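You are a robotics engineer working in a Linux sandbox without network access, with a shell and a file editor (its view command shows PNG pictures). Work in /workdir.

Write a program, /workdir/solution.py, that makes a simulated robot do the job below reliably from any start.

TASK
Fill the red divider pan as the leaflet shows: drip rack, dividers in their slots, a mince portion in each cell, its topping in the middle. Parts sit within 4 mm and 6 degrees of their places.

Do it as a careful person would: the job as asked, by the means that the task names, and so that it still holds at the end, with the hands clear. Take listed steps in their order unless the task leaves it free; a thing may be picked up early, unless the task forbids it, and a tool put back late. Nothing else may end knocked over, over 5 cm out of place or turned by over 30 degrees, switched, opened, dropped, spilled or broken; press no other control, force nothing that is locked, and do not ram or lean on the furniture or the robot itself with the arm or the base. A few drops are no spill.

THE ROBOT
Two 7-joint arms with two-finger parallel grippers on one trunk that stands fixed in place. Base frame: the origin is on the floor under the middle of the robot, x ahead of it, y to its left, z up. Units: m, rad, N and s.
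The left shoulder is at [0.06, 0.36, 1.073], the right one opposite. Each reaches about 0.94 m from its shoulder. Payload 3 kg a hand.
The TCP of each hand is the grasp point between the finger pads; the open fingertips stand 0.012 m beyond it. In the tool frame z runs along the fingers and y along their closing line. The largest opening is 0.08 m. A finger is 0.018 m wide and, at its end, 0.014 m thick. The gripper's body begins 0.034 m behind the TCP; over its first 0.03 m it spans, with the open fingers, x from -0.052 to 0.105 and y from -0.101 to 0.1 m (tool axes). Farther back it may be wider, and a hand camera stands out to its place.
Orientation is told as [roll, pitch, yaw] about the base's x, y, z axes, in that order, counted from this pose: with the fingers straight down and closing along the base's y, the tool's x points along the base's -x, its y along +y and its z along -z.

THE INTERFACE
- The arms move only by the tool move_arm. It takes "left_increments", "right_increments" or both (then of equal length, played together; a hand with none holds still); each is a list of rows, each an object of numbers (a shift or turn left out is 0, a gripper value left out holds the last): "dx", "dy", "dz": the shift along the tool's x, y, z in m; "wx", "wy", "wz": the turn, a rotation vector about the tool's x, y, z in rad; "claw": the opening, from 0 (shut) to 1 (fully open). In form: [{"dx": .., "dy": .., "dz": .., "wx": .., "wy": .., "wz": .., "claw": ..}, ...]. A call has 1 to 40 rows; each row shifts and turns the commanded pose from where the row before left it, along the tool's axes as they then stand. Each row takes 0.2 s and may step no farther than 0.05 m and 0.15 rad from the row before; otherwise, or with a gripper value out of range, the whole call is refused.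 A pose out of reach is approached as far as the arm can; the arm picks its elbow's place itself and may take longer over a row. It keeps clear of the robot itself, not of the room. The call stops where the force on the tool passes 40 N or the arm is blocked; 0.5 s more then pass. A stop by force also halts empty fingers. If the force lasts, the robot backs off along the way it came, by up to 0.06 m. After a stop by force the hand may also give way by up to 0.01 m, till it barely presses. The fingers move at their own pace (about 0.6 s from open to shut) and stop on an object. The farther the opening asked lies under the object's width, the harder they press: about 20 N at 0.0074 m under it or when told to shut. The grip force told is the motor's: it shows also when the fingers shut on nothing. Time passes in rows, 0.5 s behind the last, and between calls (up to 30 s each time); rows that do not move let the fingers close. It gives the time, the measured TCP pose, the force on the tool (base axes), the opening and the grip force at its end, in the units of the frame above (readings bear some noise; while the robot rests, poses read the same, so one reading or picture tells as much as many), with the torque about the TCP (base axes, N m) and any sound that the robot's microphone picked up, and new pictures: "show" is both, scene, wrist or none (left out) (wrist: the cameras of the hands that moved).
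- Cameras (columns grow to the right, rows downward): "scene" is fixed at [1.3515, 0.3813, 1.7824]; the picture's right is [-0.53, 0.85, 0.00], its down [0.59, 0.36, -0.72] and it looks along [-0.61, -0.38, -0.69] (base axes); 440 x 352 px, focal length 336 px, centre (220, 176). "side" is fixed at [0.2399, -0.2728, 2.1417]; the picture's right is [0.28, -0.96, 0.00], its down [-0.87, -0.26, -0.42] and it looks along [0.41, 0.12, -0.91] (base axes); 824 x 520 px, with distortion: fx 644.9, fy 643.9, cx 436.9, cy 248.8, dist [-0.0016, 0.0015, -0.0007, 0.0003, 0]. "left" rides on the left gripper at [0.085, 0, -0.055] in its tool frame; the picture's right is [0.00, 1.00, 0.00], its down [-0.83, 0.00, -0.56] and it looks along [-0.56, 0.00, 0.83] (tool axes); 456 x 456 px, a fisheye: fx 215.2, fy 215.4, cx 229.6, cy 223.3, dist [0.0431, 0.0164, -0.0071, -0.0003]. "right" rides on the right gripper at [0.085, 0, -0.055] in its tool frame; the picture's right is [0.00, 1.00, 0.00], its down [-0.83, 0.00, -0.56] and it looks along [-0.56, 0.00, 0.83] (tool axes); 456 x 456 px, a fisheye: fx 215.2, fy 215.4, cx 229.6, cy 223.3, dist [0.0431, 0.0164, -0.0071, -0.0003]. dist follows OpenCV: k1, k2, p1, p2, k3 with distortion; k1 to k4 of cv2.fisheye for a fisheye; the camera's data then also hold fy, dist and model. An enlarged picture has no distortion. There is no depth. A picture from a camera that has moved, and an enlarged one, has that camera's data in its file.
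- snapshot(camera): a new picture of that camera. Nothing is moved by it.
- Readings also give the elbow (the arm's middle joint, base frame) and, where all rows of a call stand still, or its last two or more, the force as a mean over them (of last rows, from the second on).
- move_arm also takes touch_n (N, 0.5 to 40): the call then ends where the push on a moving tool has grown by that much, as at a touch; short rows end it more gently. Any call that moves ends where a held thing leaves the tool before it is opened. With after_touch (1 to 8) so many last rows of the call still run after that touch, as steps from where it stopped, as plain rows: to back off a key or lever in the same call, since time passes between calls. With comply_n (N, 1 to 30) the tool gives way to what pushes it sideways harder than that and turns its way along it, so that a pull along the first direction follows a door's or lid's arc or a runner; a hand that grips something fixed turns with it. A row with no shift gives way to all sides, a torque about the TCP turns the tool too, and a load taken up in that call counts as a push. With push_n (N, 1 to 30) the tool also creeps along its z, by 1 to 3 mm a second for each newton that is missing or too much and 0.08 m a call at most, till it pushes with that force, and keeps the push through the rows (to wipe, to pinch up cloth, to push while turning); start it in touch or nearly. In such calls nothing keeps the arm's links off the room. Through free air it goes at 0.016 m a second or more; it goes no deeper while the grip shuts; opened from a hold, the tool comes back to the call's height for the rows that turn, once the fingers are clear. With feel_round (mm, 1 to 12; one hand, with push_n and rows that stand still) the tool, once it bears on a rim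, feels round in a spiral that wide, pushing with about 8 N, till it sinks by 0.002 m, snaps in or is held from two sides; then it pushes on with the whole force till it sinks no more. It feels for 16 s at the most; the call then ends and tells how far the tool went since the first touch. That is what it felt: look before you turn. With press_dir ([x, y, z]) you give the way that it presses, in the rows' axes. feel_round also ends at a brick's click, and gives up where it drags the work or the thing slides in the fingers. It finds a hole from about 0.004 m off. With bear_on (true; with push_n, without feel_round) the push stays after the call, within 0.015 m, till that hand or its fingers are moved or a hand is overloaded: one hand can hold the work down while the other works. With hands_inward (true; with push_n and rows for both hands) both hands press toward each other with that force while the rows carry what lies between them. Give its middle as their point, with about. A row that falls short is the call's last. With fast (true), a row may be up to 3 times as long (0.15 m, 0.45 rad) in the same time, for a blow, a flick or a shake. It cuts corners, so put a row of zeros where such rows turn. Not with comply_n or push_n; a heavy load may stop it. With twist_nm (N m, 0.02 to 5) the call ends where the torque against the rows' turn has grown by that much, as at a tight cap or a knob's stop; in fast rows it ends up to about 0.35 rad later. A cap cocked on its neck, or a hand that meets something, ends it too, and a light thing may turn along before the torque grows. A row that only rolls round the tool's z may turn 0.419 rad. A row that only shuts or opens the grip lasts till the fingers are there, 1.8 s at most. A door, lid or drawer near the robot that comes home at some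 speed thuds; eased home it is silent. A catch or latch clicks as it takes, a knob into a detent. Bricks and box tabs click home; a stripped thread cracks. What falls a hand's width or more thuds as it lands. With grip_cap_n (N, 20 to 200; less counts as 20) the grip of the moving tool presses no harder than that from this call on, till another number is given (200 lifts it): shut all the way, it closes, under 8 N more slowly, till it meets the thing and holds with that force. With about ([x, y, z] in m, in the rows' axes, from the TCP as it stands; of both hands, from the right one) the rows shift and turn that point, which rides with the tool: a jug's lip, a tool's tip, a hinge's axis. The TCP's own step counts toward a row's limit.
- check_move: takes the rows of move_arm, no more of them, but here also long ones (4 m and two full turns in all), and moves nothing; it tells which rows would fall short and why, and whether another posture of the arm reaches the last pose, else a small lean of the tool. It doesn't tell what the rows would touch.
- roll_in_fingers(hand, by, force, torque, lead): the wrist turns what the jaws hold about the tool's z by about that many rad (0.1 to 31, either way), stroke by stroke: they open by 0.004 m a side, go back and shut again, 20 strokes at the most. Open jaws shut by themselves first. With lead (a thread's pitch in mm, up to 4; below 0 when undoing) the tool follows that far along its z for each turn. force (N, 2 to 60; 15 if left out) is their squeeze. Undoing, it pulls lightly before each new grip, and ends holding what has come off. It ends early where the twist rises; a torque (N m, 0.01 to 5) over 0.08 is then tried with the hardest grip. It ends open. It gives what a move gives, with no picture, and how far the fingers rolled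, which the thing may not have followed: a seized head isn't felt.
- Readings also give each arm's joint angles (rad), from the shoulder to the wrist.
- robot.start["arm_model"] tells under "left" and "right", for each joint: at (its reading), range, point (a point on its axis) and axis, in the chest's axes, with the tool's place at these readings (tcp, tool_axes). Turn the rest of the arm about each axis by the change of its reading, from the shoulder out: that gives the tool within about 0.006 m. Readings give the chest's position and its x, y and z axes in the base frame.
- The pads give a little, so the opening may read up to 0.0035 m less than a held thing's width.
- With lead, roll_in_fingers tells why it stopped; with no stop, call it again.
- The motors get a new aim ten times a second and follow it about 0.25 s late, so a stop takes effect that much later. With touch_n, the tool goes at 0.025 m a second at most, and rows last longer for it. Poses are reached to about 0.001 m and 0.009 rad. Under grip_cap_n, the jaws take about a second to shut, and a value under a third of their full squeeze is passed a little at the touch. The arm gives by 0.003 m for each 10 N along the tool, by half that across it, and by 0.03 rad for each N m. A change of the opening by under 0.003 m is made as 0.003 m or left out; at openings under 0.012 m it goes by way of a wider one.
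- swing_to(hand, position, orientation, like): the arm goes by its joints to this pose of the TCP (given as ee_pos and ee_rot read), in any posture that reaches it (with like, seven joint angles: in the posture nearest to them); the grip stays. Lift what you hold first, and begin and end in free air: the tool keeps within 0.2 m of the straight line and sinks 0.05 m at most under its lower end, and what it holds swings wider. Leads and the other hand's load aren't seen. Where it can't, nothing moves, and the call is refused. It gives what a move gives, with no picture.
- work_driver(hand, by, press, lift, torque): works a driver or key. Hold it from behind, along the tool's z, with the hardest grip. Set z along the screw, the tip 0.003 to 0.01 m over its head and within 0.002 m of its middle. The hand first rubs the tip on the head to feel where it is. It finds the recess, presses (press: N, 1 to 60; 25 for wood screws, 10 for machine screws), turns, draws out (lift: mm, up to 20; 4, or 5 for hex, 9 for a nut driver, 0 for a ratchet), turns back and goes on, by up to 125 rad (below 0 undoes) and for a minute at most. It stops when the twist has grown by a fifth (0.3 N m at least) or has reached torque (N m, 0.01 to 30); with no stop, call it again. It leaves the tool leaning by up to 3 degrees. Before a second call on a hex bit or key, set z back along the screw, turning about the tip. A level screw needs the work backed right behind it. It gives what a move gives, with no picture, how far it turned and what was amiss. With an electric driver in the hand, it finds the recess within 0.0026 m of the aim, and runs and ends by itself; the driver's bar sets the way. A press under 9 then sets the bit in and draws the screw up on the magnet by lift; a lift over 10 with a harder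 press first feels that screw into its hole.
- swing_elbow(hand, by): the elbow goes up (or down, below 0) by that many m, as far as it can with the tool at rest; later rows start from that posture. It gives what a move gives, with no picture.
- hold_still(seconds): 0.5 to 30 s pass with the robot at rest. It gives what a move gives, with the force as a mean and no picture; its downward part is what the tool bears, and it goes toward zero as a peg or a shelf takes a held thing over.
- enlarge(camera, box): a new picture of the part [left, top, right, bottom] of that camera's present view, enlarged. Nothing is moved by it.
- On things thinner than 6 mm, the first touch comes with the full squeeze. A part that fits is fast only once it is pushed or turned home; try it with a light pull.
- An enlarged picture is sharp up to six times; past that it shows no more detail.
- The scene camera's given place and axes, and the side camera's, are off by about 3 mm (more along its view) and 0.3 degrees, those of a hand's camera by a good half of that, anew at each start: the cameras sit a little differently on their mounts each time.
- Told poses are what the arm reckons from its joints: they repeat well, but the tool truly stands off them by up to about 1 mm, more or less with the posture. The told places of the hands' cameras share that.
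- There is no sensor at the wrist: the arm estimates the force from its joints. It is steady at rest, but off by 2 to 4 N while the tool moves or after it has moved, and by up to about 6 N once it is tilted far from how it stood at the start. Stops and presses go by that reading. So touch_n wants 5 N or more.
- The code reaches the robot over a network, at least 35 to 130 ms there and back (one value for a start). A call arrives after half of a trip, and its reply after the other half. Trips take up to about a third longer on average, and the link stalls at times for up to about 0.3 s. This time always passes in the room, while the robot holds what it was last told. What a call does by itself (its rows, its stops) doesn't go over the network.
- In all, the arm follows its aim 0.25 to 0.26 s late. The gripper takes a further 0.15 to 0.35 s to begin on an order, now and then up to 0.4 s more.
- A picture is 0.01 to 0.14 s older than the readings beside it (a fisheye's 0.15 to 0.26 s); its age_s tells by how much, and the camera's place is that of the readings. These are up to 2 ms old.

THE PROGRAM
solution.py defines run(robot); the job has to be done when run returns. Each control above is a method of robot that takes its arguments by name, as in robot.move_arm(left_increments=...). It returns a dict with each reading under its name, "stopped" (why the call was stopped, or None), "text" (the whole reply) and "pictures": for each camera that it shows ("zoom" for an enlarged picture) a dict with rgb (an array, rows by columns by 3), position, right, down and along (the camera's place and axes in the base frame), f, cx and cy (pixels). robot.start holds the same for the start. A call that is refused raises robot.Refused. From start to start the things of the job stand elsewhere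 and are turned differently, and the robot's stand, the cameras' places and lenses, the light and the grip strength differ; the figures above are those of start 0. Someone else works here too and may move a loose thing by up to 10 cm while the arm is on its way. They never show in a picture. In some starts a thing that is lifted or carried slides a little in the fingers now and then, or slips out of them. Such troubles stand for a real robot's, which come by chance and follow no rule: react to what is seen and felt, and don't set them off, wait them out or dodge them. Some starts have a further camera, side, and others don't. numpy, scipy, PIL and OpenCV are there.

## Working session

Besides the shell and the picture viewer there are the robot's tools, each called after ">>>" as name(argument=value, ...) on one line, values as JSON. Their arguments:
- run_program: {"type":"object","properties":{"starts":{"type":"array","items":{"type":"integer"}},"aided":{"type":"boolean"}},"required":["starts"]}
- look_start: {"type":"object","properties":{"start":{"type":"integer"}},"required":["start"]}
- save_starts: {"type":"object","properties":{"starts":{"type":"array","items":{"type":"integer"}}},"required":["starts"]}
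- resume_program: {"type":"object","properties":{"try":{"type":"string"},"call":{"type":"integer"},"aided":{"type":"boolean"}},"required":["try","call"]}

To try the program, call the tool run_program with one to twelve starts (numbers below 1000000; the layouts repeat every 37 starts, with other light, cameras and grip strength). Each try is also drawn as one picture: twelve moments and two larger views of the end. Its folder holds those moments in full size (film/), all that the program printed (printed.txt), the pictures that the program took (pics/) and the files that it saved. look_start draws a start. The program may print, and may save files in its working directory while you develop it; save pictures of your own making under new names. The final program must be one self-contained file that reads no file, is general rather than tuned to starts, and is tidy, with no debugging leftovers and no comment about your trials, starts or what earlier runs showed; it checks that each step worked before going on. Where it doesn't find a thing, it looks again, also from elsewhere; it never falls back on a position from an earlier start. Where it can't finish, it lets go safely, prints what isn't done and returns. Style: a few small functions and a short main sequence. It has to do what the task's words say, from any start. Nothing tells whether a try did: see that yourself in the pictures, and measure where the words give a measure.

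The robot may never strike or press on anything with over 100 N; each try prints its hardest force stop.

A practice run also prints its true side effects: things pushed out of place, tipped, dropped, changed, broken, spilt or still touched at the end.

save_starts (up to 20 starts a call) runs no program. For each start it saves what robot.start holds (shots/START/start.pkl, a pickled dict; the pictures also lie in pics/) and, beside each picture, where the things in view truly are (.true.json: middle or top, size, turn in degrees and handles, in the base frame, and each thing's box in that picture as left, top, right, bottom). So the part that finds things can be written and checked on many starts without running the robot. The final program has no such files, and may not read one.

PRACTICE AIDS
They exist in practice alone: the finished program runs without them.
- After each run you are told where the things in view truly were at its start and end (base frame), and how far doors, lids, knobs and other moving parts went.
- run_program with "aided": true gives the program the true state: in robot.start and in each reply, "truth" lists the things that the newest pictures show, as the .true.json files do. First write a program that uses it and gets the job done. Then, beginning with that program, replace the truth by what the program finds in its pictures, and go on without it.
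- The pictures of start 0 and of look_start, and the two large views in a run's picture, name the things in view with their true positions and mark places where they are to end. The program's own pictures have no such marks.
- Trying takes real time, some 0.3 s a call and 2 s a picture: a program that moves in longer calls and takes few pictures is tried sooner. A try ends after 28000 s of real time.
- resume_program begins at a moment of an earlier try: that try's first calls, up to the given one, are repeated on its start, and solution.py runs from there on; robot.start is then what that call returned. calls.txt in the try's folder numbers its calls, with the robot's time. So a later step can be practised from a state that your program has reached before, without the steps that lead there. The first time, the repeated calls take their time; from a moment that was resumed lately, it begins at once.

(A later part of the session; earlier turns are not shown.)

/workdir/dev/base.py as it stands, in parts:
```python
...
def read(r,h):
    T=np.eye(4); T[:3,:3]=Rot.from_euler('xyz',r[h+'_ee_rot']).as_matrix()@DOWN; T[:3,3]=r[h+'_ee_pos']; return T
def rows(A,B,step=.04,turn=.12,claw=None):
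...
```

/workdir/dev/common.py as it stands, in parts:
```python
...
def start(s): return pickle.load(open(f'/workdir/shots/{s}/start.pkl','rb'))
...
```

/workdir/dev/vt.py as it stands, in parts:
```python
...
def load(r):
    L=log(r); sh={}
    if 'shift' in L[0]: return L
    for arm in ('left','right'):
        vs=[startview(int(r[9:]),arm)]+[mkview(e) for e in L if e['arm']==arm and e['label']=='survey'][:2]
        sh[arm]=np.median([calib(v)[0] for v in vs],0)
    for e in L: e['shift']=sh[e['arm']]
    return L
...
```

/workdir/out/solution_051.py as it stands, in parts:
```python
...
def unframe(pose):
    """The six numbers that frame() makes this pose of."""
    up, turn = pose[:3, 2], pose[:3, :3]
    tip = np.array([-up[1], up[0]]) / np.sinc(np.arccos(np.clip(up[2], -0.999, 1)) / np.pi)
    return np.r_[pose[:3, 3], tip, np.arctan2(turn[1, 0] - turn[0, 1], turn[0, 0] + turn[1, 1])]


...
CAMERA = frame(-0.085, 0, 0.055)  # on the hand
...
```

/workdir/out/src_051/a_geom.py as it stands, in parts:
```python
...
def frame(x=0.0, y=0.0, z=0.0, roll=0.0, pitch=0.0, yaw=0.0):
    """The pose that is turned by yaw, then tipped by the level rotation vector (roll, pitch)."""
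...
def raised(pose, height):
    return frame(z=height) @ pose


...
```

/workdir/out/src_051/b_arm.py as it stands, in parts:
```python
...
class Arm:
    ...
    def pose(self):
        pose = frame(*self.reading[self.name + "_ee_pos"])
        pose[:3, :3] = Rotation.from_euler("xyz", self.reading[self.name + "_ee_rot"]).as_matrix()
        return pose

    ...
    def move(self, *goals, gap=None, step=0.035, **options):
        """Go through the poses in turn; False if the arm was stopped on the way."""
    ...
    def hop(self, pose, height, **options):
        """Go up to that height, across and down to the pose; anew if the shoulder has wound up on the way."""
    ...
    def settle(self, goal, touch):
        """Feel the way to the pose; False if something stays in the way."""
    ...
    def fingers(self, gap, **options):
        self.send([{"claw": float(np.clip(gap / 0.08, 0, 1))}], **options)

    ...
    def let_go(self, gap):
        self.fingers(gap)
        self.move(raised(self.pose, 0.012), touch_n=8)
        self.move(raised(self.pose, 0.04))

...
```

View /workdir/out/p146.png

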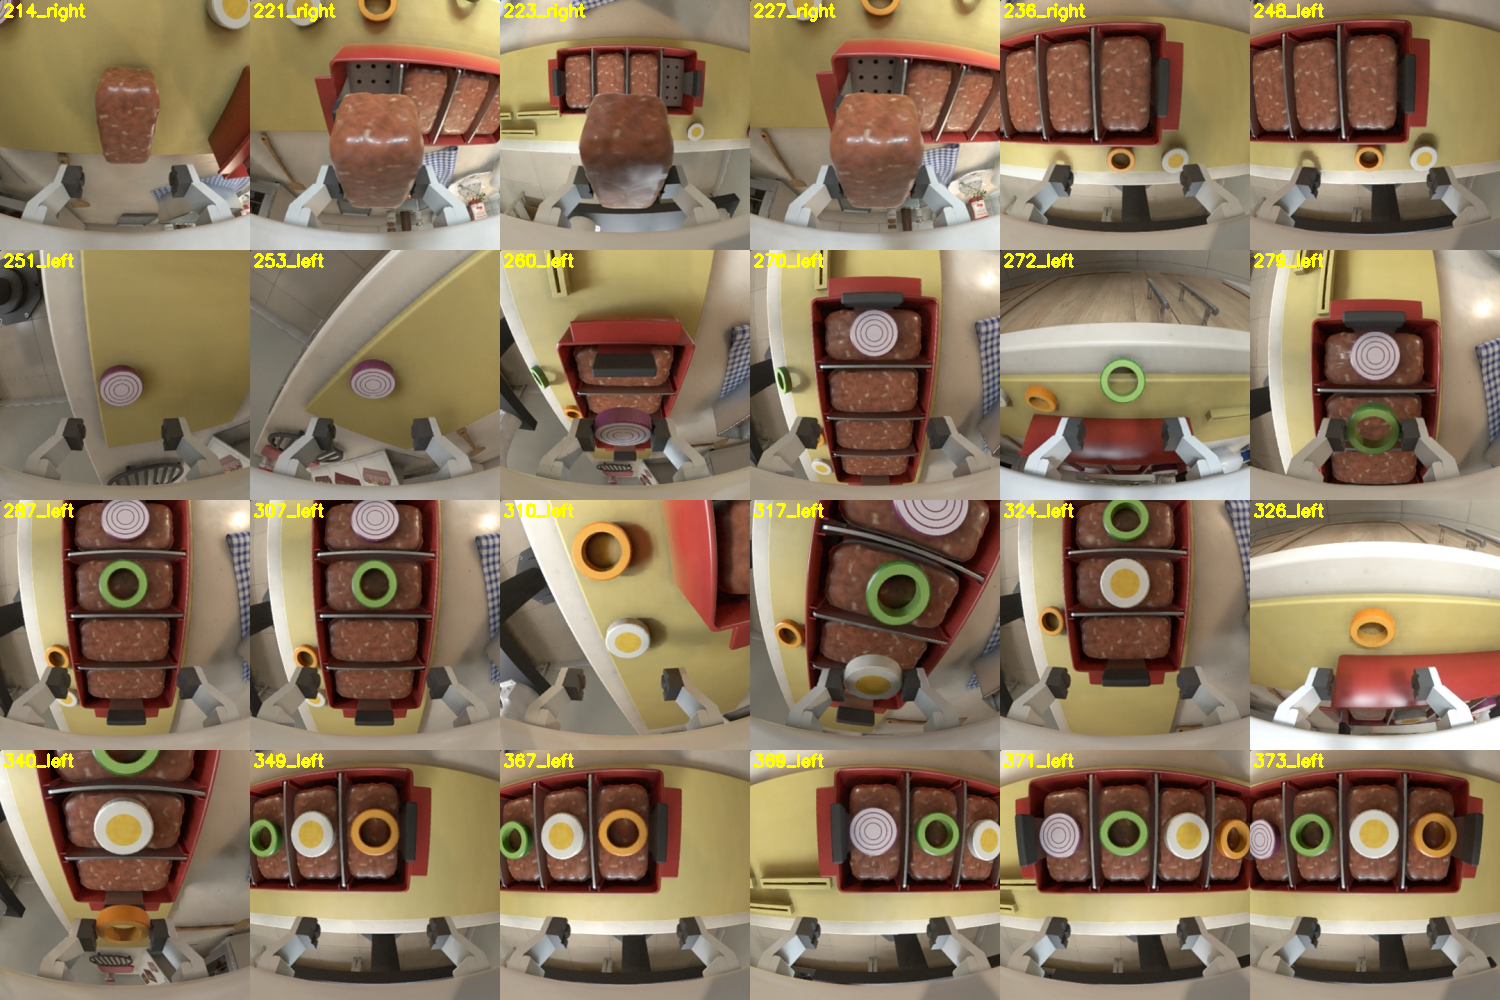

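```bash
cd /workdir && awk '{printf "%s:%s%s ", $1,$2,($4=="move_arm"?"":"("$4")")} NR%12==0{print ""}' runs/053_start146/calls.txt | tail -14; echo; cat dev/spy.py; grep -l -i "broken" -r runs/*/notes.txt out/*.txt 2>/dev/null | head
```

```text
169:447.3 170:450.9 171:452.5 172:454.4 173:456.0 174:457.7 175:459.3 176:461.2 177:462.8 178:473.2 179:474.8 180:476.1 
181:477.5 182:478.9 183:480.3(hold_still) 184:481.1 185:483.8 186:485.4 187:493.3 188:494.9 189:504.4 190:505.4 191:507.0 192:508.9 
193:510.9 194:511.7 195:512.5 196:513.7 197:514.8 198:515.8 199:522.8 200:524.4 201:532.1 202:540.2 203:541.8 204:547.4(swing_to) 
205:549.2 206:550.4 207:553.0 208:553.8 209:554.6 210:558.8 211:560.4 212:567.0 213:568.6 214:572.3 215:573.9 216:575.1 
217:576.5 218:578.0 219:579.3(hold_still) 220:580.1 221:586.0 222:587.6 223:589.3 224:591.8 225:592.6 226:593.4 227:594.4 228:595.5 
229:596.5 230:598.7 231:600.3 232:606.6 233:608.2 234:609.6 235:611.0 236:613.2 237:614.6(hold_still) 238:615.6 239:620.9 240:622.5 
241:624.1 242:625.5 243:626.5 244:627.7 245:628.7 246:630.3 247:631.9 248:634.9 249:636.0 250:637.2 251:638.6(hold_still) 252:639.6 
253:640.6 254:642.0(hold_still) 255:643.2 256:644.2 257:645.6(hold_still) 258:646.6 259:647.9 260:649.3(hold_still) 261:650.3 262:651.1 263:652.3 264:653.4 
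265:654.4 266:656.0 267:657.6 268:661.9 269:663.5 270:664.7 271:666.1 272:667.5 273:669.0(hold_still) 274:669.8 275:673.6 276:675.2 
277:677.2 278:678.8 279:680.0 280:681.1 281:682.1 282:683.9 283:685.5 284:691.7 285:693.3 286:694.5 287:695.9 288:697.2 
289:698.6(hold_still) 290:699.9 291:700.9 292:702.2(hold_still) 293:703.5 294:704.5 295:705.8(hold_still) 296:706.6 297:712.8 298:714.4 299:715.8 300:718.3 
301:719.1 302:719.9 303:720.9 304:722.0 305:723.0 306:727.0 307:728.6 308:733.8 309:734.8 310:736.2 311:737.6(hold_still) 312:738.8 
313:739.8 314:741.2(hold_still) 315:742.4 316:743.4 317:744.8(hold_still) 318:745.8 319:746.8 320:747.8 321:748.9 322:749.9 323:753.9 324:755.5 
325:759.1 326:760.7 327:763.8 328:765.4 329:768.2 330:769.9 331:777.6 


import pickle, time
LOG = []; KITCHEN = []; LAST = {}
def note(*a):
    t = max(arm.reading['time_s'] for arm in KITCHEN[0].arms)
    print(f'{t:.0f}', *[np.round(x, 2).tolist() if isinstance(x, (np.ndarray, float, np.floating)) else x for x in a], file=open('notes.txt', 'a'))
def things_of(r):
    t = r.get('truth') or []
    return t['things'] if isinstance(t, dict) else t
def versus(thing):
    k = KITCHEN[0]; c = [t for T in LAST.values() for t in T if NAMES.get(t['name']) in alike(thing.kind)]
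    if not c: return ''
    mid = apply(thing.pose, np.array([[0, 0, HEIGHT.get(thing.kind, .002 if thing.kind == FALLEN else .011) / 2]]))[0]
    t = min(c, key=lambda t: norm(t['centre'] - mid)); x = unframe(thing.pose)
    yaw = 0 if thing.kind in TOPPINGS else np.degrees(wrapped(x[5] - unframe(true_pose(t, k.board))[5], np.pi))
    return f"err{((mid - t['centre']) / MM).round(1).tolist()} tilt {np.degrees(norm(x[3:5])):.0f}/{t['tilt']} yaw {yaw:.1f}"
def spy(cls, name):
    def deco(f):
        old = getattr(cls, name)
        setattr(cls, name, lambda self, *a, **k: f(old, self, *a, **k))
    return deco
@spy(Kitchen, '__init__')
def _(old, self, robot): old(self, robot); KITCHEN.append(self)
@spy(Arm, 'view')
def _(old, self):
    v = old(self); k = KITCHEN[0]; T = things_of(self.reading); f = __import__('sys')._getframe(2); chain = []
    while f and len(chain) < 12: chain.append(f.f_code.co_name); f = f.f_back
    label = next((c for c in chain if c in ('around', 'hunt', 'survey', 'inspect', 'approach', 'put', 'find_board', 'check_pan', 'fetch')), chain[0])
    if label not in ('survey', 'around', 'hunt'): LAST.clear()
    LAST[len(LOG) % 4] = T; p = v.lens; TRACE.clear()
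    LOG.append(dict(label=label, kind=getattr(k, 'now', None), pic=dict(p, rgb=cv2.imencode('.png', p['rgb'])[1]), truth=T, arm=self.name, pose=self.pose, gap=self.gap,
                    shift=self.pose[:3, :3].T @ (v.eye - p['position']), things=[(t.kind, t.pose) for t in k.others()], board=k.board, placed={tuple(s): t.pose for s, t in k.placed.items()}, t=self.reading['time_s']))
    pickle.dump(LOG[-1], open('log.pks', 'ab')); LOG[-1] = None
    return v
@spy(Arm, 'send')
def _(old, self, rows, **o):
    r = old(self, rows, **o)
    if not r: note('STOP', str(self.reading['stopped'] or [v for k, v in self.reading.items() if 'reach' in k]).split('hand):')[-1][:34 if self.reading['stopped'] else 150], self.pose[:3, 3] * 1000, self.gap * 1000, self.squeeze)
    if not r: print(self.reading['time_s'], rows[0], o, self.reading['stopped'], file=open('stops.txt', 'a'))
    if self.reading.get('sound'): note('SOUND', self.reading['sound'])
    return r
@spy(Arm, 'pinch')
def _(old, self, kind): old(self, kind); note('pinch', self.name, self.gap * 1000, self.squeeze, 'lean', np.degrees(unframe(self.pose)[3:]).round())
@spy(Kitchen, 'survey')
def _(old, self, *a):
    old(self, *a); note('SURVEY', len(LOG) - 1, 'missing', [s.kind for s in STEPS if self.missing(s.kind)])
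    for t in self.others():
        v = versus(t)
        if t not in self.placed.values() and v and (norm(eval(v[3:v.index(']') + 1])) > 3.5 or abs(eval(v.split()[-3].replace('/', '-'))) > 5): note('  ', t.kind, v)
@spy(Kitchen, 'measure')
def _(old, self, thing, views, *a):
    q = old(self, thing, views, *a)
    if not a: note('pre', len(LOG) - 1, thing.kind, q, versus(thing))
    return q
def lastq(): return round(TRACE[-1], 2) if TRACE and np.isscalar(TRACE[-1]) else None
@spy(Cook, 'measure_held')
def _(old, self, arm, thing, hold, view):
    h = old(self, arm, thing, hold, view); d = unframe(hold @ inv(h)); note('held', len(LOG) - 1, lastq(), (d[:3] / MM).round(1), np.degrees(d[3:]).round(), versus(thing)); return h
@spy(Cook, 'check_pan')
def _(old, self, *a, **k):
    b = self.pan.pose; r = old(self, *a, **k)
    note('pan' if r and apart(b, self.pan.pose) < .0025 else 'PAN', r, lastq(), (self.pan.pose - b)[:2, 3] / MM, versus(self.pan))
    return r
@spy(Kitchen, 'inspect')
def _(old, self, s):
    old(self, s); q = lastq()
    c = [t for T in LAST.values() for t in T]; tr = ''
    pan = [t for t in c if NAMES.get(t['name']) == 'pan']; mine = [t for t in c if NAMES.get(t['name']) == s.kind]
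    if pan and mine:
        P = max(true_pose(pan[0], self.board) @ turns('mince'), key=lambda P: np.trace(P.T @ self.pan.pose)) @ frame(0, s.along, s.height + HEIGHT.get(s.kind, .011) / 2)
        t = min(mine, key=lambda t: norm(t['centre'] - P[:3, 3])); tr = f"true {(apply(inv(P), np.array([t['centre']]))[0] / MM).round(1).tolist()} {t['tilt']} {wrapped(t['yaw'] - pan[0]['yaw'], 90) * (s.kind not in TOPPINGS):.0f}"
    note('PUT' if self.sits(s, .6) else 'BAD', len(LOG) - 1, s.kind, round(s.along * 1000), q, *([(self.offset(s)[:3] / MM).round(1), np.degrees(self.offset(s)[3:]).round()] if s in self.placed else ['unseen']), tr)
@spy(Cook, 'fill')
def _(old, self, step): self.now = step.kind; return old(self, step)
@spy(Cook, 'slide')
def _(old, self, thing, motion): note('SLIDE', thing.kind, (motion @ thing.pose - thing.pose)[:2, 3] / MM); old(self, thing, motion)
@spy(Cook, 'lower')
def _(old, self, arm, kind, way):
    r = old(self, arm, kind, way)
    if not r: note('BLOCKED', kind, (arm.pose - way[-1])[:3, 3] / MM)
    return r
@spy(Cook, 'put')
def _(old, self, arm, thing, hold, step, stopover=None):
    r = old(self, arm, thing, hold, step, stopover)
    if not r or stopover is not None: note('LOST' if not r else 'RELAY', thing.kind)
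    return r
@spy(Arm, 'take_from')
def _(old, self, other, grip):
    r = old(self, other, grip); note('TAKE_FROM', r, self.name)
    return r
@spy(Arm, 'hop')
def _(old, self, *a, **k):
    t = self.reading['time_s']; r = old(self, *a, **k); j = self.reading[self.name + '_joint angles']
    if abs(j[0]) > 1.2 or not r: note('HOP', r, self.name, j)
    return r
plain_top = top_side
def top_side(view, pose):
    r = plain_top(view, pose); note('TOP', r, (np.array(TRACE[-4:]) / MM).round(2), {k: v for k, v in view.lens.items() if k in ('f', 'fy', 'cx', 'cy', 'model', 'dist')}, view.rgb.shape)
    pickle.dump((view.lens, view.hand, view.gap, pose), open('zoom%d.pkl' % len(LOG), 'wb')); return r
plain_run = run
def run(robot):
    try: plain_run(robot)
    finally: note('cpu', time.process_time(), __import__('resource').getrusage(0).ru_maxrss // 1000)
@spy(Kitchen, 'hunt')
def _(old, self, kind, near):
    n = len(self.loose); r = old(self, kind, near)
    note('HUNT', len(LOG) - 1, kind, near[:3, 3] * 1000, r, *[(t.kind, versus(t)) for t in self.loose[n:]], [(q, t.kind, (t.middle() * 1000).round().tolist()) for x in TRACE if isinstance(x, list) for q, t in x]); return r
@spy(Cook, 'nudge')
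def _(old, self, step): note('NUDGE', step.kind, self.offset(step)[:2] / MM); old(self, step)
plain_straighten = straighten
def straighten(arm, hold, relief):
    h = plain_straighten(arm, hold, relief); note('STRAIGHTEN', (inv(hold) @ h)[2, 3] / MM, arm.pose[:3, 3] * 1000); return h
```

```bash
cd /workdir && grep -h " pinch " runs/04[0-9]*/notes.txt runs/050*/notes.txt 2>/dev/null | grep -i "green\|orange\|egg\|onion" | head -40; grep -h " pinch " runs/0*/notes.txt | wc -l
```

```text
1241
```

```bash
cd /workdir && cat > dev/pinches.py <<'EOF'
import glob,re,numpy as np,collections,os
R=collections.defaultdict(list)
for f in sorted(glob.glob('runs/0[2-5]*/notes.txt')):
    if int(f[5:8])<26: continue
    calls=[l.split() for l in open(f.replace('notes','calls'))]
    holds=[(int(c[0]),float(c[1])) for c in calls if len(c)>3 and c[3]=='hold_still']
    kind=None
    for l in open(f):
        w=l.split()
        if len(w)<3: continue
        if w[1]=='pre': kind=w[3]; nud=False
        if w[1]=='NUDGE': kind=w[2]; nud=True
        if w[1]=='pinch' and kind in('onion','green','egg','orange','mince'):
            t=float(w[0]); last=[n for n,tt in holds if abs(tt-t)<1.2]
            it=0
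            if last:
                n=last[0]; S={n for n,_ in holds}
                while n in S: it+=1; n-=3
            R[kind].append((f[5:17],nud,it,float(w[3]),float(w[4]),' '.join(w[6:])))
for k,v in R.items():
    g=np.array([x[3] for x in v]); s=np.array([x[4] for x in v])
    print(k,len(v),'gap',np.percentile(g,[0,5,50,95,100]).round(1),'force',np.percentile(s,[0,5,50,95,99,100]).round(1),collections.Counter(x[2] for x in v))
    if k!='mince':
        for x in v:
            if x[2]>1 or x[4]>4.5: print('    ',x)
EOF
python dev/pinches.py
```

```text
mince 216 gap [40.8 44.1 45.8 46.2 46.4] force [ 3.4  3.5  4.8 11.9 29.3 34.8] Counter({1: 190, 2: 23, 3: 2, 5: 1})
onion 49 gap [35.8 36.1 38.6 39.1 39.4] force [ 1.8  1.9  4.  23.6 26.8 27.5] Counter({1: 43, 2: 5, 3: 1})
     ('032_start81/', False, 2, 37.6, 2.7, '[-4.0, -18.0, -152.0]')
     ('032_start81/', False, 3, 36.8, 5.5, '[10.0, -2.0, -103.0]')
     ('041_start83/', False, 2, 38.8, 2.0, '[-10.0, -0.0, -91.0]')
     ('041_start84/', False, 2, 38.7, 3.6, '[7.0, -7.0, -136.0]')
     ('041_start85/', False, 1, 36.5, 20.7, '[-21.0, -21.0, 135.0]')
     ('041_start86/', False, 1, 36.0, 22.6, '[0.0, -0.0, -30.0]')
     ('041_start88/', False, 1, 35.8, 23.4, '[-14.0, -14.0, 136.0]')
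     ('041_start92/', False, 1, 38.2, 6.3, '[0.0, -0.0, -75.0]')
     ('043_start101', False, 1, 35.9, 27.5, '[0.0, -0.0, -90.0]')
     ('043_start102', False, 1, 36.7, 19.9, '[0.0, -0.0, -103.0]')
     ('043_start103', False, 1, 36.3, 22.8, '[-15.0, -7.0, 43.0]')
     ('043_start104', False, 1, 36.3, 20.9, '[14.0, -14.0, 46.0]')
     ('043_start105', False, 1, 36.5, 23.7, '[6.0, -13.0, -28.0]')
     ('043_start106', False, 1, 36.5, 21.0, '[-9.0, -5.0, -62.0]')
     ('043_start97/', False, 1, 36.4, 23.3, '[-0.0, 0.0, -15.0]')
     ('050_start119', False, 1, 36.2, 26.0, '[-11.0, -0.0, -90.0]')
     ('050_start124', False, 2, 38.1, 7.0, '[0.0, 0.0, -75.0]')
     ('050_start124', True, 2, 38.4, 4.7, '[2.0, -1.0, -90.0]')
     ('050_start125', True, 1, 36.3, 22.2, '[-6.0, 0.0, -95.0]')
     ('050_start126', False, 1, 38.2, 5.9, '[5.0, -19.0, -165.0]')
     ('050_start128', False, 1, 36.6, 19.0, '[-15.0, -26.0, 151.0]')
     ('050_start128', False, 1, 36.6, 19.0, '[-0.0, -0.0, -89.0]')
green 49 gap [33.  35.7 38.1 39.1 39.3] force [ 1.6  1.6  3.3 21.7 28.4 29.1] Counter({1: 24, 2: 17, 3: 4, 4: 3, 5: 1})
     ('032_start74/', False, 5, 33.0, 29.1, '[-5.0, -9.0, -30.0]')
     ('032_start76/', False, 2, 37.6, 4.5, '[-3.0, -20.0, -165.0]')
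     ('041_start83/', False, 1, 36.9, 19.5, '[-0.0, 0.0, -60.0]')
     ('041_start84/', False, 2, 35.9, 18.5, '[6.0, -19.0, -164.0]')
     ('041_start86/', False, 1, 37.8, 5.2, '[-0.0, 0.0, -90.0]')
     ('041_start87/', False, 2, 38.1, 2.7, '[-0.0, 0.0, -17.0]')
     ('041_start89/', False, 2, 38.8, 4.6, '[10.0, 3.0, -75.0]')
     ('041_start90/', False, 4, 36.7, 6.3, '[-0.0, 0.0, -75.0]')
     ('041_start92/', False, 1, 38.5, 6.3, '[-0.0, 0.0, -75.0]')
     ('041_start94/', False, 2, 38.2, 3.1, '[4.0, -2.0, -14.0]')
     ('043_start101', False, 1, 35.9, 27.7, '[-0.0, -28.0, 180.0]')
     ('043_start101', True, 4, 35.7, 2.2, '[35.0, -34.0, -134.0]')
     ('043_start101', True, 4, 35.7, 1.9, '[35.0, -34.0, -134.0]')
     ('043_start102', False, 2, 38.5, 3.7, '[-7.0, -7.0, 134.0]')
     ('043_start104', False, 1, 38.1, 5.2, '[0.0, -0.0, -13.0]')
     ('043_start104', True, 1, 38.0, 5.1, '[0.0, -0.0, -90.0]')
     ('043_start105', False, 3, 37.8, 2.1, '[-7.0, -7.0, -45.0]')
     ('043_start106', False, 2, 37.7, 1.6, '[-0.0, 0.0, -29.0]')
     ('043_start96/', False, 2, 37.0, 5.8, '[7.0, -3.0, -13.0]')
     ('043_start97/', False, 2, 37.7, 2.5, '[-0.0, 0.0, -180.0]')
     ('043_start99/', False, 2, 36.7, 6.7, '[0.0, 0.0, -180.0]')
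     ('043_start99/', True, 2, 36.7, 6.1, '[3.0, 0.0, 90.0]')
     ('047_start109', False, 2, 37.8, 2.0, '[9.0, 4.0, -12.0]')
     ('047_start109', True, 3, 35.5, 18.3, '[37.0, -11.0, -106.0]')
     ('050_start120', False, 3, 38.2, 1.6, '[10.0, 2.0, -76.0]')
     ('050_start121', False, 2, 35.7, 21.0, '[5.0, -19.0, -164.0]')
     ('050_start121', True, 2, 37.8, 2.0, '[17.0, -5.0, -105.0]')
     ('050_start124', False, 2, 37.8, 3.2, '[-3.0, -10.0, -15.0]')
     ('050_start125', False, 1, 36.3, 22.1, '[7.0, -29.0, -166.0]')
     ('050_start126', False, 2, 38.4, 6.3, '[9.0, 2.0, -75.0]')
     ('050_start127', False, 3, 37.8, 1.6, '[0.0, 0.0, -75.0]')
     ('050_start127', False, 2, 38.6, 1.8, '[0.0, -0.0, -74.0]')
egg 54 gap [37.8 38.9 39.3 39.6 39.9] force [ 2.8  2.8  4.5  8.8 19.2 27.4] Counter({1: 47, 2: 7})
     ('032_start74/', False, 1, 39.3, 5.9, '[-3.0, -1.0, -89.0]')
     ('032_start76/', False, 1, 39.2, 5.9, '[0.0, -0.0, 46.0]')
     ('041_start87/', False, 2, 39.2, 5.4, '[-7.0, -8.0, -43.0]')
     ('041_start90/', False, 1, 39.5, 5.2, '[0.0, 0.0, -60.0]')
     ('041_start90/', False, 1, 39.2, 7.2, '[-0.0, -0.0, -60.0]')
     ('041_start91/', False, 1, 39.2, 4.8, '[-28.0, -29.0, 136.0]')
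     ('041_start92/', False, 2, 39.0, 7.8, '[-19.0, -0.0, 90.0]')
     ('041_start92/', False, 1, 39.3, 7.1, '[1.0, 0.0, -90.0]')
     ('041_start93/', False, 1, 39.8, 4.6, '[-10.0, -9.0, -136.0]')
     ('041_start94/', False, 1, 39.3, 5.5, '[-5.0, -17.0, -151.0]')
     ('043_start100', False, 1, 39.6, 4.6, '[0.0, 0.0, -90.0]')
     ('043_start101', False, 1, 39.3, 5.3, '[-8.0, -5.0, -60.0]')
     ('043_start105', False, 1, 39.4, 6.4, '[10.0, 3.0, -75.0]')
     ('043_start95/', False, 1, 39.2, 5.5, '[13.0, -3.0, -74.0]')
     ('043_start96/', True, 1, 37.8, 27.4, '[20.0, -35.0, 30.0]')
     ('043_start99/', False, 1, 39.2, 6.9, '[11.0, -2.0, -75.0]')
     ('043_start99/', True, 1, 39.2, 4.9, '[11.0, -0.0, 90.0]')
     ('050_start119', True, 2, 38.8, 7.3, '[10.0, -18.0, -150.0]')
     ('050_start122', False, 1, 39.3, 5.5, '[-7.0, -7.0, -46.0]')
     ('050_start124', False, 2, 38.7, 11.9, '[-7.0, -7.0, -45.0]')
     ('050_start124', False, 2, 39.0, 8.9, '[-7.0, -7.0, -45.0]')
     ('050_start124', True, 2, 39.0, 8.8, '[-10.0, 0.0, -90.0]')
     ('050_start126', False, 1, 39.3, 6.6, '[3.0, -8.0, -77.0]')
     ('050_start126', False, 2, 38.9, 8.6, '[-0.0, -0.0, -46.0]')
     ('050_start127', True, 1, 39.4, 5.7, '[-0.0, -2.0, 9.0]')
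orange 48 gap [35.2 35.7 38.  39.2 40. ] force [ 0.   1.7  4.2 22.8 28.5 31.4] Counter({1: 29, 2: 15, 3: 2, 0: 2})
     ('032_start76/', False, 2, 37.2, 4.6, '[0.0, 0.0, -14.0]')
     ('041_start83/', False, 2, 36.1, 19.4, '[5.0, -8.0, -13.0]')
     ('041_start84/', False, 1, 37.0, 19.1, '[-0.0, 0.0, -61.0]')
     ('041_start85/', False, 2, 38.9, 2.6, '[-0.0, -1.0, 90.0]')
     ('041_start86/', False, 3, 37.4, 2.2, '[0.0, 0.0, 61.0]')
     ('041_start87/', False, 2, 38.1, 2.3, '[-0.0, -10.0, 1.0]')
     ('041_start88/', False, 1, 36.5, 25.2, '[35.0, -20.0, -119.0]')
     ('041_start90/', False, 2, 36.7, 6.5, '[-1.0, -0.0, 24.0]')
     ('041_start92/', False, 2, 35.2, 31.4, '[7.0, -5.0, -12.0]')
     ('041_start93/', False, 3, 35.4, 22.7, '[-2.0, -10.0, -15.0]')
     ('043_start100', False, 1, 36.3, 19.2, '[-3.0, -9.0, -16.0]')
     ('043_start100', True, 2, 35.5, 19.8, '[-10.0, -0.0, -90.0]')
     ('043_start102', False, 1, 36.7, 19.2, '[0.0, -0.0, 60.0]')
     ('043_start103', False, 1, 36.3, 22.9, '[-0.0, 0.0, 44.0]')
     ('043_start104', False, 1, 36.9, 22.0, '[0.0, 0.0, 74.0]')
     ('043_start105', True, 2, 38.3, 4.2, '[-7.0, -8.0, -45.0]')
     ('043_start106', False, 1, 36.8, 21.5, '[1.0, -5.0, -180.0]')
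     ('043_start106', True, 2, 36.2, 21.0, '[-15.0, 3.0, -101.0]')
     ('043_start97/', False, 1, 37.8, 5.5, '[0.0, 0.0, -74.0]')
     ('047_start108', False, 2, 38.2, 2.7, '[0.0, 0.0, -16.0]')
     ('050_start119', False, 2, 36.8, 6.3, '[-5.0, -9.0, -164.0]')
     ('050_start120', False, 2, 38.2, 1.8, '[5.0, -6.0, -13.0]')
     ('050_start124', False, 2, 36.5, 7.8, '[1.0, -10.0, 2.0]')
     ('050_start124', False, 2, 38.4, 6.5, '[-3.0, -9.0, -15.0]')
     ('050_start125', False, 1, 36.5, 22.5, '[34.0, -20.0, -120.0]')
     ('050_start127', False, 2, 36.5, 16.9, '[-0.0, -0.0, 61.0]')
     ('050_start128', False, 1, 36.6, 19.5, '[-8.0, -5.0, -60.0]')
     ('050_start128', True, 1, 36.6, 19.7, '[-12.0, -0.0, -90.0]')
```

```bash
cd /workdir && cat > solution.py <<'EOF'
def run(robot):
    print(robot.start["text"])
    r = robot.snapshot(camera="left")
    t = r.get("truth") or []
    for thing in (t["things"] if isinstance(t, dict) else t): print(thing)
EOF
```

```text
(no output)
```

>>> resume_program(try="053_start146", call=247, aided=true)

```text
start 146: the program ran to its end; ended at 632 s after 1 calls; force stops 0; side effects: none; picture: runs/054_start146/film.png
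truly, at the start (base frame, m): red divider pan middle [0.74, 0.135, 0.953], turned -90.0 degrees; drip rack middle [0.765, 0.41, 0.964], turned -90.0 degrees; pan divider middle [0.673, 0.465, 0.946], turned -90.0 degrees; pan divider middle [0.673, 0.33, 0.946], turned -90.0 degrees; pan divider middle [0.63, 0.4, 0.946], turned -90.0 degrees; mince portion middle [0.765, -0.052, 0.943], turned -88.0 degrees; onion slice middle [0.629, -0.201, 0.927], turned 159.0 degrees; mince portion middle [0.765, -0.128, 0.943], turned -93.0 degrees; green pepper ring middle [0.601, 0.156, 0.926], turned 63.0 degrees; mince portion middle [0.765, -0.204, 0.943], turned -89.0 degrees; boiled egg slice middle [0.631, -0.02, 0.927], turned 171.0 degrees; mince portion middle [0.765, -0.28, 0.943], turned -91.0 degrees; orange pepper ring middle [0.633, 0.058, 0.927], turned -12.0 degrees; long yellow board middle [0.715, 0.11, 0.922], turned -90.0 degrees
truly, at the end (base frame, m): red divider pan middle [0.735, 0.132, 0.953], turned -91.0 degrees; drip rack middle [0.735, 0.131, 0.968], turned 89.0 degrees; pan divider middle [0.736, 0.077, 0.959], turned 0.0 degrees; pan divider middle [0.737, 0.186, 0.959], turned -1.0 degrees; pan divider middle [0.736, 0.131, 0.959], turned -1.0 degrees; mince portion middle [0.734, 0.051, 0.956], turned -91.0 degrees; onion slice middle [0.736, 0.215, 0.982], turned 116.0 degrees; mince portion middle [0.735, 0.213, 0.956], turned -91.0 degrees; green pepper ring middle [0.734, 0.158, 0.982], turned -36.0 degrees; mince portion middle [0.735, 0.158, 0.956], turned -90.0 degrees; boiled egg slice middle [0.631, -0.02, 0.927], turned 171.0 degrees; mince portion middle [0.734, 0.104, 0.956], turned -91.0 degrees; orange pepper ring middle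 [0.633, 0.058, 0.927], turned -12.0 degrees; long yellow board middle [0.715, 0.11, 0.922], turned -90.0 degrees; loaf tin middle [1.024, 0.12, 0.948], turned -118.0 degrees; meatloaf mix middle [1.024, 0.121, 0.934]
left joints allow a turn about the tool's z of: [2.618, -3.316]
chest position: [0.0, -0.0001, 1.0731]
chest axes: [[1.0, 0.0, 0.0], [0.0, 1.0, 0.0], [0.0, 0.0, 1.0]]
{'name': 'red divider pan', 'centre': [0.735, 0.132, 0.953], 'size': [0.264, 0.112, 0.062], 'yaw': -91.0, 'tilt': 0, 'foot_top_z': [0.922, 0.984]}
{'name': 'drip rack', 'centre': [0.735, 0.131, 0.968], 'size': [0.224, 0.093, 0.084], 'yaw': 89.0, 'tilt': 0, 'foot_top_z': [0.926, 1.01]}
{'name': 'pan divider', 'centre': [0.736, 0.077, 0.959], 'size': [0.104, 0.002, 0.049], 'yaw': 0.0, 'tilt': 0, 'foot_top_z': [0.935, 0.984]}
{'name': 'pan divider', 'centre': [0.737, 0.186, 0.959], 'size': [0.104, 0.002, 0.049], 'yaw': -1.0, 'tilt': 0, 'foot_top_z': [0.935, 0.984]}
{'name': 'pan divider', 'centre': [0.736, 0.131, 0.959], 'size': [0.104, 0.002, 0.049], 'yaw': -1.0, 'tilt': 0, 'foot_top_z': [0.935, 0.984]}
{'name': 'mince portion', 'centre': [0.734, 0.051, 0.956], 'size': [0.047, 0.09, 0.042], 'yaw': -91.0, 'tilt': 0, 'foot_top_z': [0.935, 0.977]}
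{'name': 'onion slice', 'centre': [0.736, 0.215, 0.982], 'size': [0.04, 0.04, 0.011], 'yaw': 116.0, 'tilt': 0, 'foot_top_z': [0.977, 0.988]}
{'name': 'mince portion', 'centre': [0.735, 0.213, 0.956], 'size': [0.047, 0.09, 0.042], 'yaw': -91.0, 'tilt': 0, 'foot_top_z': [0.935, 0.977]}
{'name': 'green pepper ring', 'centre': [0.734, 0.158, 0.982], 'size': [0.04, 0.038, 0.011], 'yaw': -36.0, 'tilt': 0, 'foot_top_z': [0.977, 0.988]}
{'name': 'mince portion', 'centre': [0.735, 0.158, 0.956], 'size': [0.047, 0.09, 0.042], 'yaw': -90.0, 'tilt': 0, 'foot_top_z': [0.935, 0.977]}
{'name': 'boiled egg slice', 'centre': [0.631, -0.02, 0.927], 'size': [0.04, 0.04, 0.011], 'yaw': 171.0, 'tilt': 0, 'foot_top_z': [0.922, 0.933]}
{'name': 'mince portion', 'centre': [0.734, 0.104, 0.956], 'size': [0.047, 0.09, 0.042], 'yaw': -91.0, 'tilt': 0, 'foot_top_z': [0.935, 0.977]}
{'name': 'orange pepper ring', 'centre': [0.633, 0.058, 0.927], 'size': [0.04, 0.038, 0.011], 'yaw': -12.0, 'tilt': 0, 'foot_top_z': [0.922, 0.933]}
{'name': 'long yellow board', 'centre': [0.715, 0.11, 0.922], 'size': [0.84, 0.22, 0.024], 'yaw': -90.0, 'tilt': 0, 'foot_top_z': [0.91, 0.934]}
{'name': 'loaf tin', 'centre': [1.024, 0.12, 0.948], 'size': [0.236, 0.132, 0.072], 'yaw': -118.0, 'tilt': 0, 'foot_top_z': [0.912, 0.985]}
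{'name': 'meatloaf mix', 'centre': [1.024, 0.121, 0.934], 'corners': [[1.114, 0.188, 0.937], [1.03, 0.232, 0.937], [0.934, 0.053, 0.938], [1.018, 0.01, 0.937]], 'top_z': 0.958}
```

```bash
cd /workdir && cp out/solution_051.py solution.py && cat runs/054_start146/printed.txt | head -40; cat > dev/t_pose.py <<'EOF'
exec(open('/workdir/dev/vt.py').read())
import json
def hand(f):
    j=json.load(open(f)); R=np.column_stack([j['right'],j['down'],j['along']])
    C=np.column_stack([[0,1,0],[-.83,0,-.56],[-.56,0,.83]])*np.array([[-1],[1],[-1]])
    U,_,Vt=np.linalg.svd(R@C.T); H=np.eye(4); H[:3,:3]=U@Vt; H[:3,3]=np.array(j['position'])-H[:3,:3]@CAMERA[:3,3]; return H
for n in ('260','272','279','317','326','340'):
    x=unframe(hand(f'/workdir/runs/053_start146/pics/{n}_left.json')); print(n,(x[:3]*1000).round(1),np.degrees(x[3:]).round(1))
EOF
python dev/t_pose.py
```

```text
time_s: 631.9
left_ee_pos: [0.7327, 0.0949, 1.0344]
left_ee_rot: [-0.004, 0.298, -1.588]
left_wrist_force: [1.3, 0.4, 0.9]
left_mean force: [1.21, 0.35, 0.87]
left_torque: [-0.17, 0.2, 0.28]
left_finger_gap: 0.0797
left_grasp_force: 0.0
left_joint angles: [0.459, 0.705, -0.019, 1.117, -0.258, 1.454, -1.094]
left_elbow: [0.301, 0.243, 1.2601]
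right_ee_pos: [0.3587, -0.4793, 1.201]
right_ee_rot: [-0.002, 0.003, 0.002]
right_wrist_force: [1.5, -0.7, 0.4]
right_mean force: [1.49, -0.78, 0.43]
right_torque: [0.14, 0.09, 0.24]
right_finger_gap: 0.0799
right_grasp_force: 0.0
right_joint angles: [0.161, -0.822, -0.365, 2.402, -0.267, 1.532, -0.084]
right_elbow: [-0.1121, -0.4181, 1.3451]
left joints allow a turn about the tool's z of: [2.618, -3.316]
chest position: [0.0, -0.0001, 1.0731]
chest axes: [[1.0, 0.0, 0.0], [0.0, 1.0, 0.0], [0.0, 0.0, 1.0]]
{'name': 'red divider pan', 'centre': [0.735, 0.132, 0.953], 'size': [0.264, 0.112, 0.062], 'yaw': -91.0, 'tilt': 0, 'foot_top_z': [0.922, 0.984]}
{'name': 'drip rack', 'centre': [0.735, 0.131, 0.968], 'size': [0.224, 0.093, 0.084], 'yaw': 89.0, 'tilt': 0, 'foot_top_z': [0.926, 1.01]}
{'name': 'pan divider', 'centre': [0.736, 0.077, 0.959], 'size': [0.104, 0.002, 0.049], 'yaw': 0.0, 'tilt': 0, 'foot_top_z': [0.935, 0.984]}
{'name': 'pan divider', 'centre': [0.737, 0.186, 0.959], 'size': [0.104, 0.002, 0.049], 'yaw': -1.0, 'tilt': 0, 'foot_top_z': [0.935, 0.984]}
{'name': 'pan divider', 'centre': [0.736, 0.131, 0.959], 'size': [0.104, 0.002, 0.049], 'yaw': -1.0, 'tilt': 0, 'foot_top_z': [0.935, 0.984]}
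{'name': 'mince portion', 'centre': [0.734, 0.051, 0.956], 'size': [0.047, 0.09, 0.042], 'yaw': -91.0, 'tilt': 0, 'foot_top_z': [0.935, 0.977]}
{'name': 'onion slice', 'centre': [0.736, 0.215, 0.982], 'size': [0.04, 0.04, 0.011], 'yaw': 116.0, 'tilt': 0, 'foot_top_z': [0.977, 0.988]}
{'name': 'mince portion', 'centre': [0.735, 0.213, 0.956], 'size': [0.047, 0.09, 0.042], 'yaw': -91.0, 'tilt': 0, 'foot_top_z': [0.935, 0.977]}
{'name': 'green pepper ring', 'centre': [0.734, 0.158, 0.982], 'size': [0.04, 0.038, 0.011], 'yaw': -36.0, 'tilt': 0, 'foot_top_z': [0.977, 0.988]}
{'name': 'mince portion', 'centre': [0.735, 0.158, 0.956], 'size': [0.047, 0.09, 0.042], 'yaw': -90.0, 'tilt': 0, 'foot_top_z': [0.935, 0.977]}
{'name': 'boiled egg slice', 'centre': [0.631, -0.02, 0.927], 'size': [0.04, 0.04, 0.011], 'yaw': 171.0, 'tilt': 0, 'foot_top_z': [0.922, 0.933]}
{'name': 'mince portion', 'centre': [0.734, 0.104, 0.956], 'size': [0.047, 0.09, 0.042], 'yaw': -91.0, 'tilt': 0, 'foot_top_z': [0.935, 0.977]}
{'name': 'orange pepper ring', 'centre': [0.633, 0.058, 0.927], 'size': [0.04, 0.038, 0.011], 'yaw': -12.0, 'tilt': 0, 'foot_top_z': [0.922, 0.933]}
{'name': 'long yellow board', 'centre': [0.715, 0.11, 0.922], 'size': [0.84, 0.22, 0.024], 'yaw': -90.0, 'tilt': 0, 'foot_top_z': [0.91, 0.934]}
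{'name': 'loaf tin', 'centre': [1.024, 0.12, 0.948], 'size': [0.236, 0.132, 0.072], 'yaw': -118.0, 'tilt': 0, 'foot_top_z': [0.912, 0.985]}
{'name': 'meatloaf mix', 'centre': [1.024, 0.121, 0.934], 'corners': [[1.114, 0.188, 0.937], [1.03, 0.232, 0.937], [0.934, 0.053, 0.938], [1.018, 0.01, 0.937]], 'top_z': 0.958}
260 [ 733.6  210.9 1041.2] [-10.3  -0.  -90.4]
272 [594.2 156.5 982.4] [ -0.5 -12.9  -0.5]
279 [ 733.5  159.6 1015.4] [ 29.9  -0.2 -90.4]
317 [ 733.   104.2 1013. ] [ -0.1   0.  -75.6]
326 [631.6  58.6 983.7] [  0.1 -10.2  -0.2]
340 [ 732.4   55.4 1040.5] [-10.1   0.  -90. ]
```

```bash
cd /workdir && cat > dev/exp_nudge.py <<'EOF'


def ring(robot, name='green pepper ring'):
    t = robot.snapshot(camera='left').get('truth') or []
    return [(x['centre'], x['yaw'], x['tilt'], {k: v for k, v in x.items() if k not in ('name', 'centre', 'size', 'yaw', 'tilt', 'foot_top_z', 'box')}) for x in (t['things'] if isinstance(t, dict) else t) if x['name'] == name]


def run(robot):
    arm = Arm(robot, 'left', 1); old = arm.send
    def send(rows, **o):
        r = old(rows, **o); show(f'{rows[0].get("claw", 0) * 80:.1f} {r}'); return r
    def show(w): print(f'{arm.reading["time_s"]:.1f}', w, 'gap %.1f' % (arm.gap * 1000), arm.squeeze, arm.reading['left_wrist_force'], (arm.pose[:3, 3] * 1000).round(1), arm.reading['stopped'], arm.reading.get('sound'))
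    arm.send = send
    grip = frame(.7335, .1596, .9941, np.radians(29.9), 0, np.radians(-90.4))
    aim = frame(.0015, .0012) @ grip
    arm.hop(raised(grip, .012), .15, gap=.052); arm.settle(grip, 6)
    asked = .04 - .0012 - 1.5 / 3300
    for _ in range(STEPS_):
        arm.fingers(asked, grip_cap_n=20)
        arm.reading = robot.hold_still(seconds=.8); show('held'); print(ring(robot))
        if arm.squeeze > LIMIT_: break
        asked -= min(max(2.8 - arm.squeeze, 1.5), 4.5) / 3000
        arm.fingers(arm.gap + .005)
    arm.move(raised(grip, .004), raised(aim, .004)); arm.settle(aim, 6); arm.let_go(.048); print(ring(robot))
EOF
cat src/a_geom.py src/c_vision.py src/b_arm.py dev/exp_nudge.py > solution.py; echo "STEPS_, LIMIT_ = 5, 1.5" >> solution.py; python -c "import solution"
```

```text
(no output)
```

>>> resume_program(try="053_start146", call=247, aided=true)

```text
start 146: the program ran to its end; ended at 651 s after 19 calls; force stops 0; side effects: none; picture: runs/055_start146/film.png
truly, at the start (base frame, m): red divider pan middle [0.74, 0.135, 0.953], turned -90.0 degrees; drip rack middle [0.765, 0.41, 0.964], turned -90.0 degrees; pan divider middle [0.673, 0.465, 0.946], turned -90.0 degrees; pan divider middle [0.673, 0.33, 0.946], turned -90.0 degrees; pan divider middle [0.63, 0.4, 0.946], turned -90.0 degrees; mince portion middle [0.765, -0.052, 0.943], turned -88.0 degrees; onion slice middle [0.629, -0.201, 0.927], turned 159.0 degrees; mince portion middle [0.765, -0.128, 0.943], turned -93.0 degrees; green pepper ring middle [0.601, 0.156, 0.926], turned 63.0 degrees; mince portion middle [0.765, -0.204, 0.943], turned -89.0 degrees; boiled egg slice middle [0.631, -0.02, 0.927], turned 171.0 degrees; mince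 portion middle [0.765, -0.28, 0.943], turned -91.0 degrees; orange pepper ring middle [0.633, 0.058, 0.927], turned -12.0 degrees; long yellow board middle [0.715, 0.11, 0.922], turned -90.0 degrees
truly, at the end (base frame, m): red divider pan middle [0.735, 0.132, 0.953], turned -91.0 degrees; drip rack middle [0.735, 0.131, 0.968], turned 89.0 degrees; pan divider middle [0.736, 0.077, 0.959], turned 0.0 degrees; pan divider middle [0.737, 0.186, 0.959], turned -1.0 degrees; pan divider middle [0.736, 0.131, 0.959], turned -1.0 degrees; mince portion middle [0.734, 0.051, 0.956], turned -91.0 degrees; onion slice middle [0.736, 0.215, 0.982], turned 116.0 degrees; mince portion middle [0.735, 0.213, 0.956], turned -91.0 degrees; green pepper ring middle [0.735, 0.161, 0.982], turned -35.0 degrees; mince portion middle [0.735, 0.158, 0.956], turned -90.0 degrees; boiled egg slice middle [0.631, -0.02, 0.927], turned 171.0 degrees; mince portion middle [0.734, 0.104, 0.956], turned -91.0 degrees; orange pepper ring middle [0.633, 0.058, 0.927], turned -12.0 degrees; long yellow board middle [0.715, 0.11, 0.922], turned -90.0 degrees; loaf tin middle [1.024, 0.12, 0.948], turned -118.0 degrees; meatloaf mix middle [1.024, 0.121, 0.934]
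633.8 52.0 True gap 51.9 0.0 [2.0, -1.3, 1.0] [ 733.9  160.2 1006.1] None None
634.9 0.0 True gap 51.9 0.0 [1.7, -2.2, 0.9] [733.6 159.1 994.4] None None
636.0 38.3 True gap 38.6 8.2 [1.9, -2.1, 0.9] [733.5 159.3 994.2] None None
637.4 held gap 38.4 0.0 [1.7, -2.1, 0.7] [733.4 159.3 994.1] None None
[([0.733, 0.158, 0.982], -35.0, 0, {})]
638.6 43.4 True gap 43.5 0.1 [1.7, -2.1, 0.8] [733.4 159.3 994.1] None None
639.8 37.4 True gap 38.4 0.0 [1.7, -2.2, 0.7] [733.4 159.3 994.1] None None
641.1 held gap 38.4 0.1 [1.7, -2.1, 0.7] [733.4 159.3 994.1] None None
[([0.733, 0.158, 0.982], -35.0, 0, {})]
642.2 43.4 True gap 43.5 0.0 [1.7, -2.1, 0.7] [733.4 159.3 994.1] None None
644.1 36.5 True gap 37.1 6.6 [1.7, -2.1, 0.7] [733.4 159.3 994.2] None None
645.5 held gap 37.1 6.8 [1.7, -2.1, 0.7] [733.4 159.3 994.2] None None
[([0.733, 0.158, 0.982], -35.0, 0, {})]
646.6 0.0 True gap 37.1 6.2 [1.9, -1.9, -0.2] [734.7 160.5 997.3] None None
647.4 0.0 True gap 37.1 5.8 [1.5, -2.4, 0.6] [735.2 161.8 994.8] None None
648.6 48.0 True gap 47.9 0.1 [1.5, -2.4, 0.6] [735.1 161.8 994.7] None None
649.7 0.0 True gap 47.9 0.0 [1.3, -1.4, 0.1] [ 735.1  161.5 1006.1] None None
650.7 0.0 True gap 47.9 0.0 [2.4, 0.2, 0.4] [ 735.3  161.1 1046.7] None None
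[([0.735, 0.161, 0.982], -35.0, 0, {})]
```

```bash
cd /workdir && cp out/solution_051.py solution.py && cat $(ls -d runs/*_start146 | tail -1)/printed.txt
```

```text
633.8 52.0 True gap 51.9 0.0 [2.0, -1.3, 1.0] [ 733.9  160.2 1006.1] None None
634.9 0.0 True gap 51.9 0.0 [1.7, -2.2, 0.9] [733.6 159.1 994.4] None None
636.0 38.3 True gap 38.6 8.2 [1.9, -2.1, 0.9] [733.5 159.3 994.2] None None
637.4 held gap 38.4 0.0 [1.7, -2.1, 0.7] [733.4 159.3 994.1] None None
[([0.733, 0.158, 0.982], -35.0, 0, {})]
638.6 43.4 True gap 43.5 0.1 [1.7, -2.1, 0.8] [733.4 159.3 994.1] None None
639.8 37.4 True gap 38.4 0.0 [1.7, -2.2, 0.7] [733.4 159.3 994.1] None None
641.1 held gap 38.4 0.1 [1.7, -2.1, 0.7] [733.4 159.3 994.1] None None
[([0.733, 0.158, 0.982], -35.0, 0, {})]
642.2 43.4 True gap 43.5 0.0 [1.7, -2.1, 0.7] [733.4 159.3 994.1] None None
644.1 36.5 True gap 37.1 6.6 [1.7, -2.1, 0.7] [733.4 159.3 994.2] None None
645.5 held gap 37.1 6.8 [1.7, -2.1, 0.7] [733.4 159.3 994.2] None None
[([0.733, 0.158, 0.982], -35.0, 0, {})]
646.6 0.0 True gap 37.1 6.2 [1.9, -1.9, -0.2] [734.7 160.5 997.3] None None
647.4 0.0 True gap 37.1 5.8 [1.5, -2.4, 0.6] [735.2 161.8 994.8] None None
648.6 48.0 True gap 47.9 0.1 [1.5, -2.4, 0.6] [735.1 161.8 994.7] None None
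649.7 0.0 True gap 47.9 0.0 [1.3, -1.4, 0.1] [ 735.1  161.5 1006.1] None None
650.7 0.0 True gap 47.9 0.0 [2.4, 0.2, 0.4] [ 735.3  161.1 1046.7] None None
[([0.735, 0.161, 0.982], -35.0, 0, {})]
```

```bash
cd /workdir && python - <<'EOF'
s=open('dev/exp_nudge.py').read()
s=s.replace("""    asked = .04 - .0012 - 1.5 / 3300
    for _ in range(STEPS_):
        arm.fingers(asked, grip_cap_n=20)
        arm.reading = robot.hold_still(seconds=.8); show('held'); print(ring(robot))
        if arm.squeeze > LIMIT_: break
        asked -= min(max(2.8 - arm.squeeze, 1.5), 4.5) / 3000
        arm.fingers(arm.gap + .005)
""","""    for i, asked in enumerate(ASKS):
        if i: arm.fingers(arm.gap + .005)
        arm.fingers(asked / 1000, grip_cap_n=20)
        arm.reading = robot.hold_still(seconds=.8); show('held')
""")
open('dev/exp_nudge.py','w').write(s)
EOF
cat src/a_geom.py src/c_vision.py src/b_arm.py dev/exp_nudge.py > solution.py; echo "ASKS = 38.35, 37.42, 36.48, 35.55" >> solution.py; python -c "import solution"
```

```text
(no output)
```

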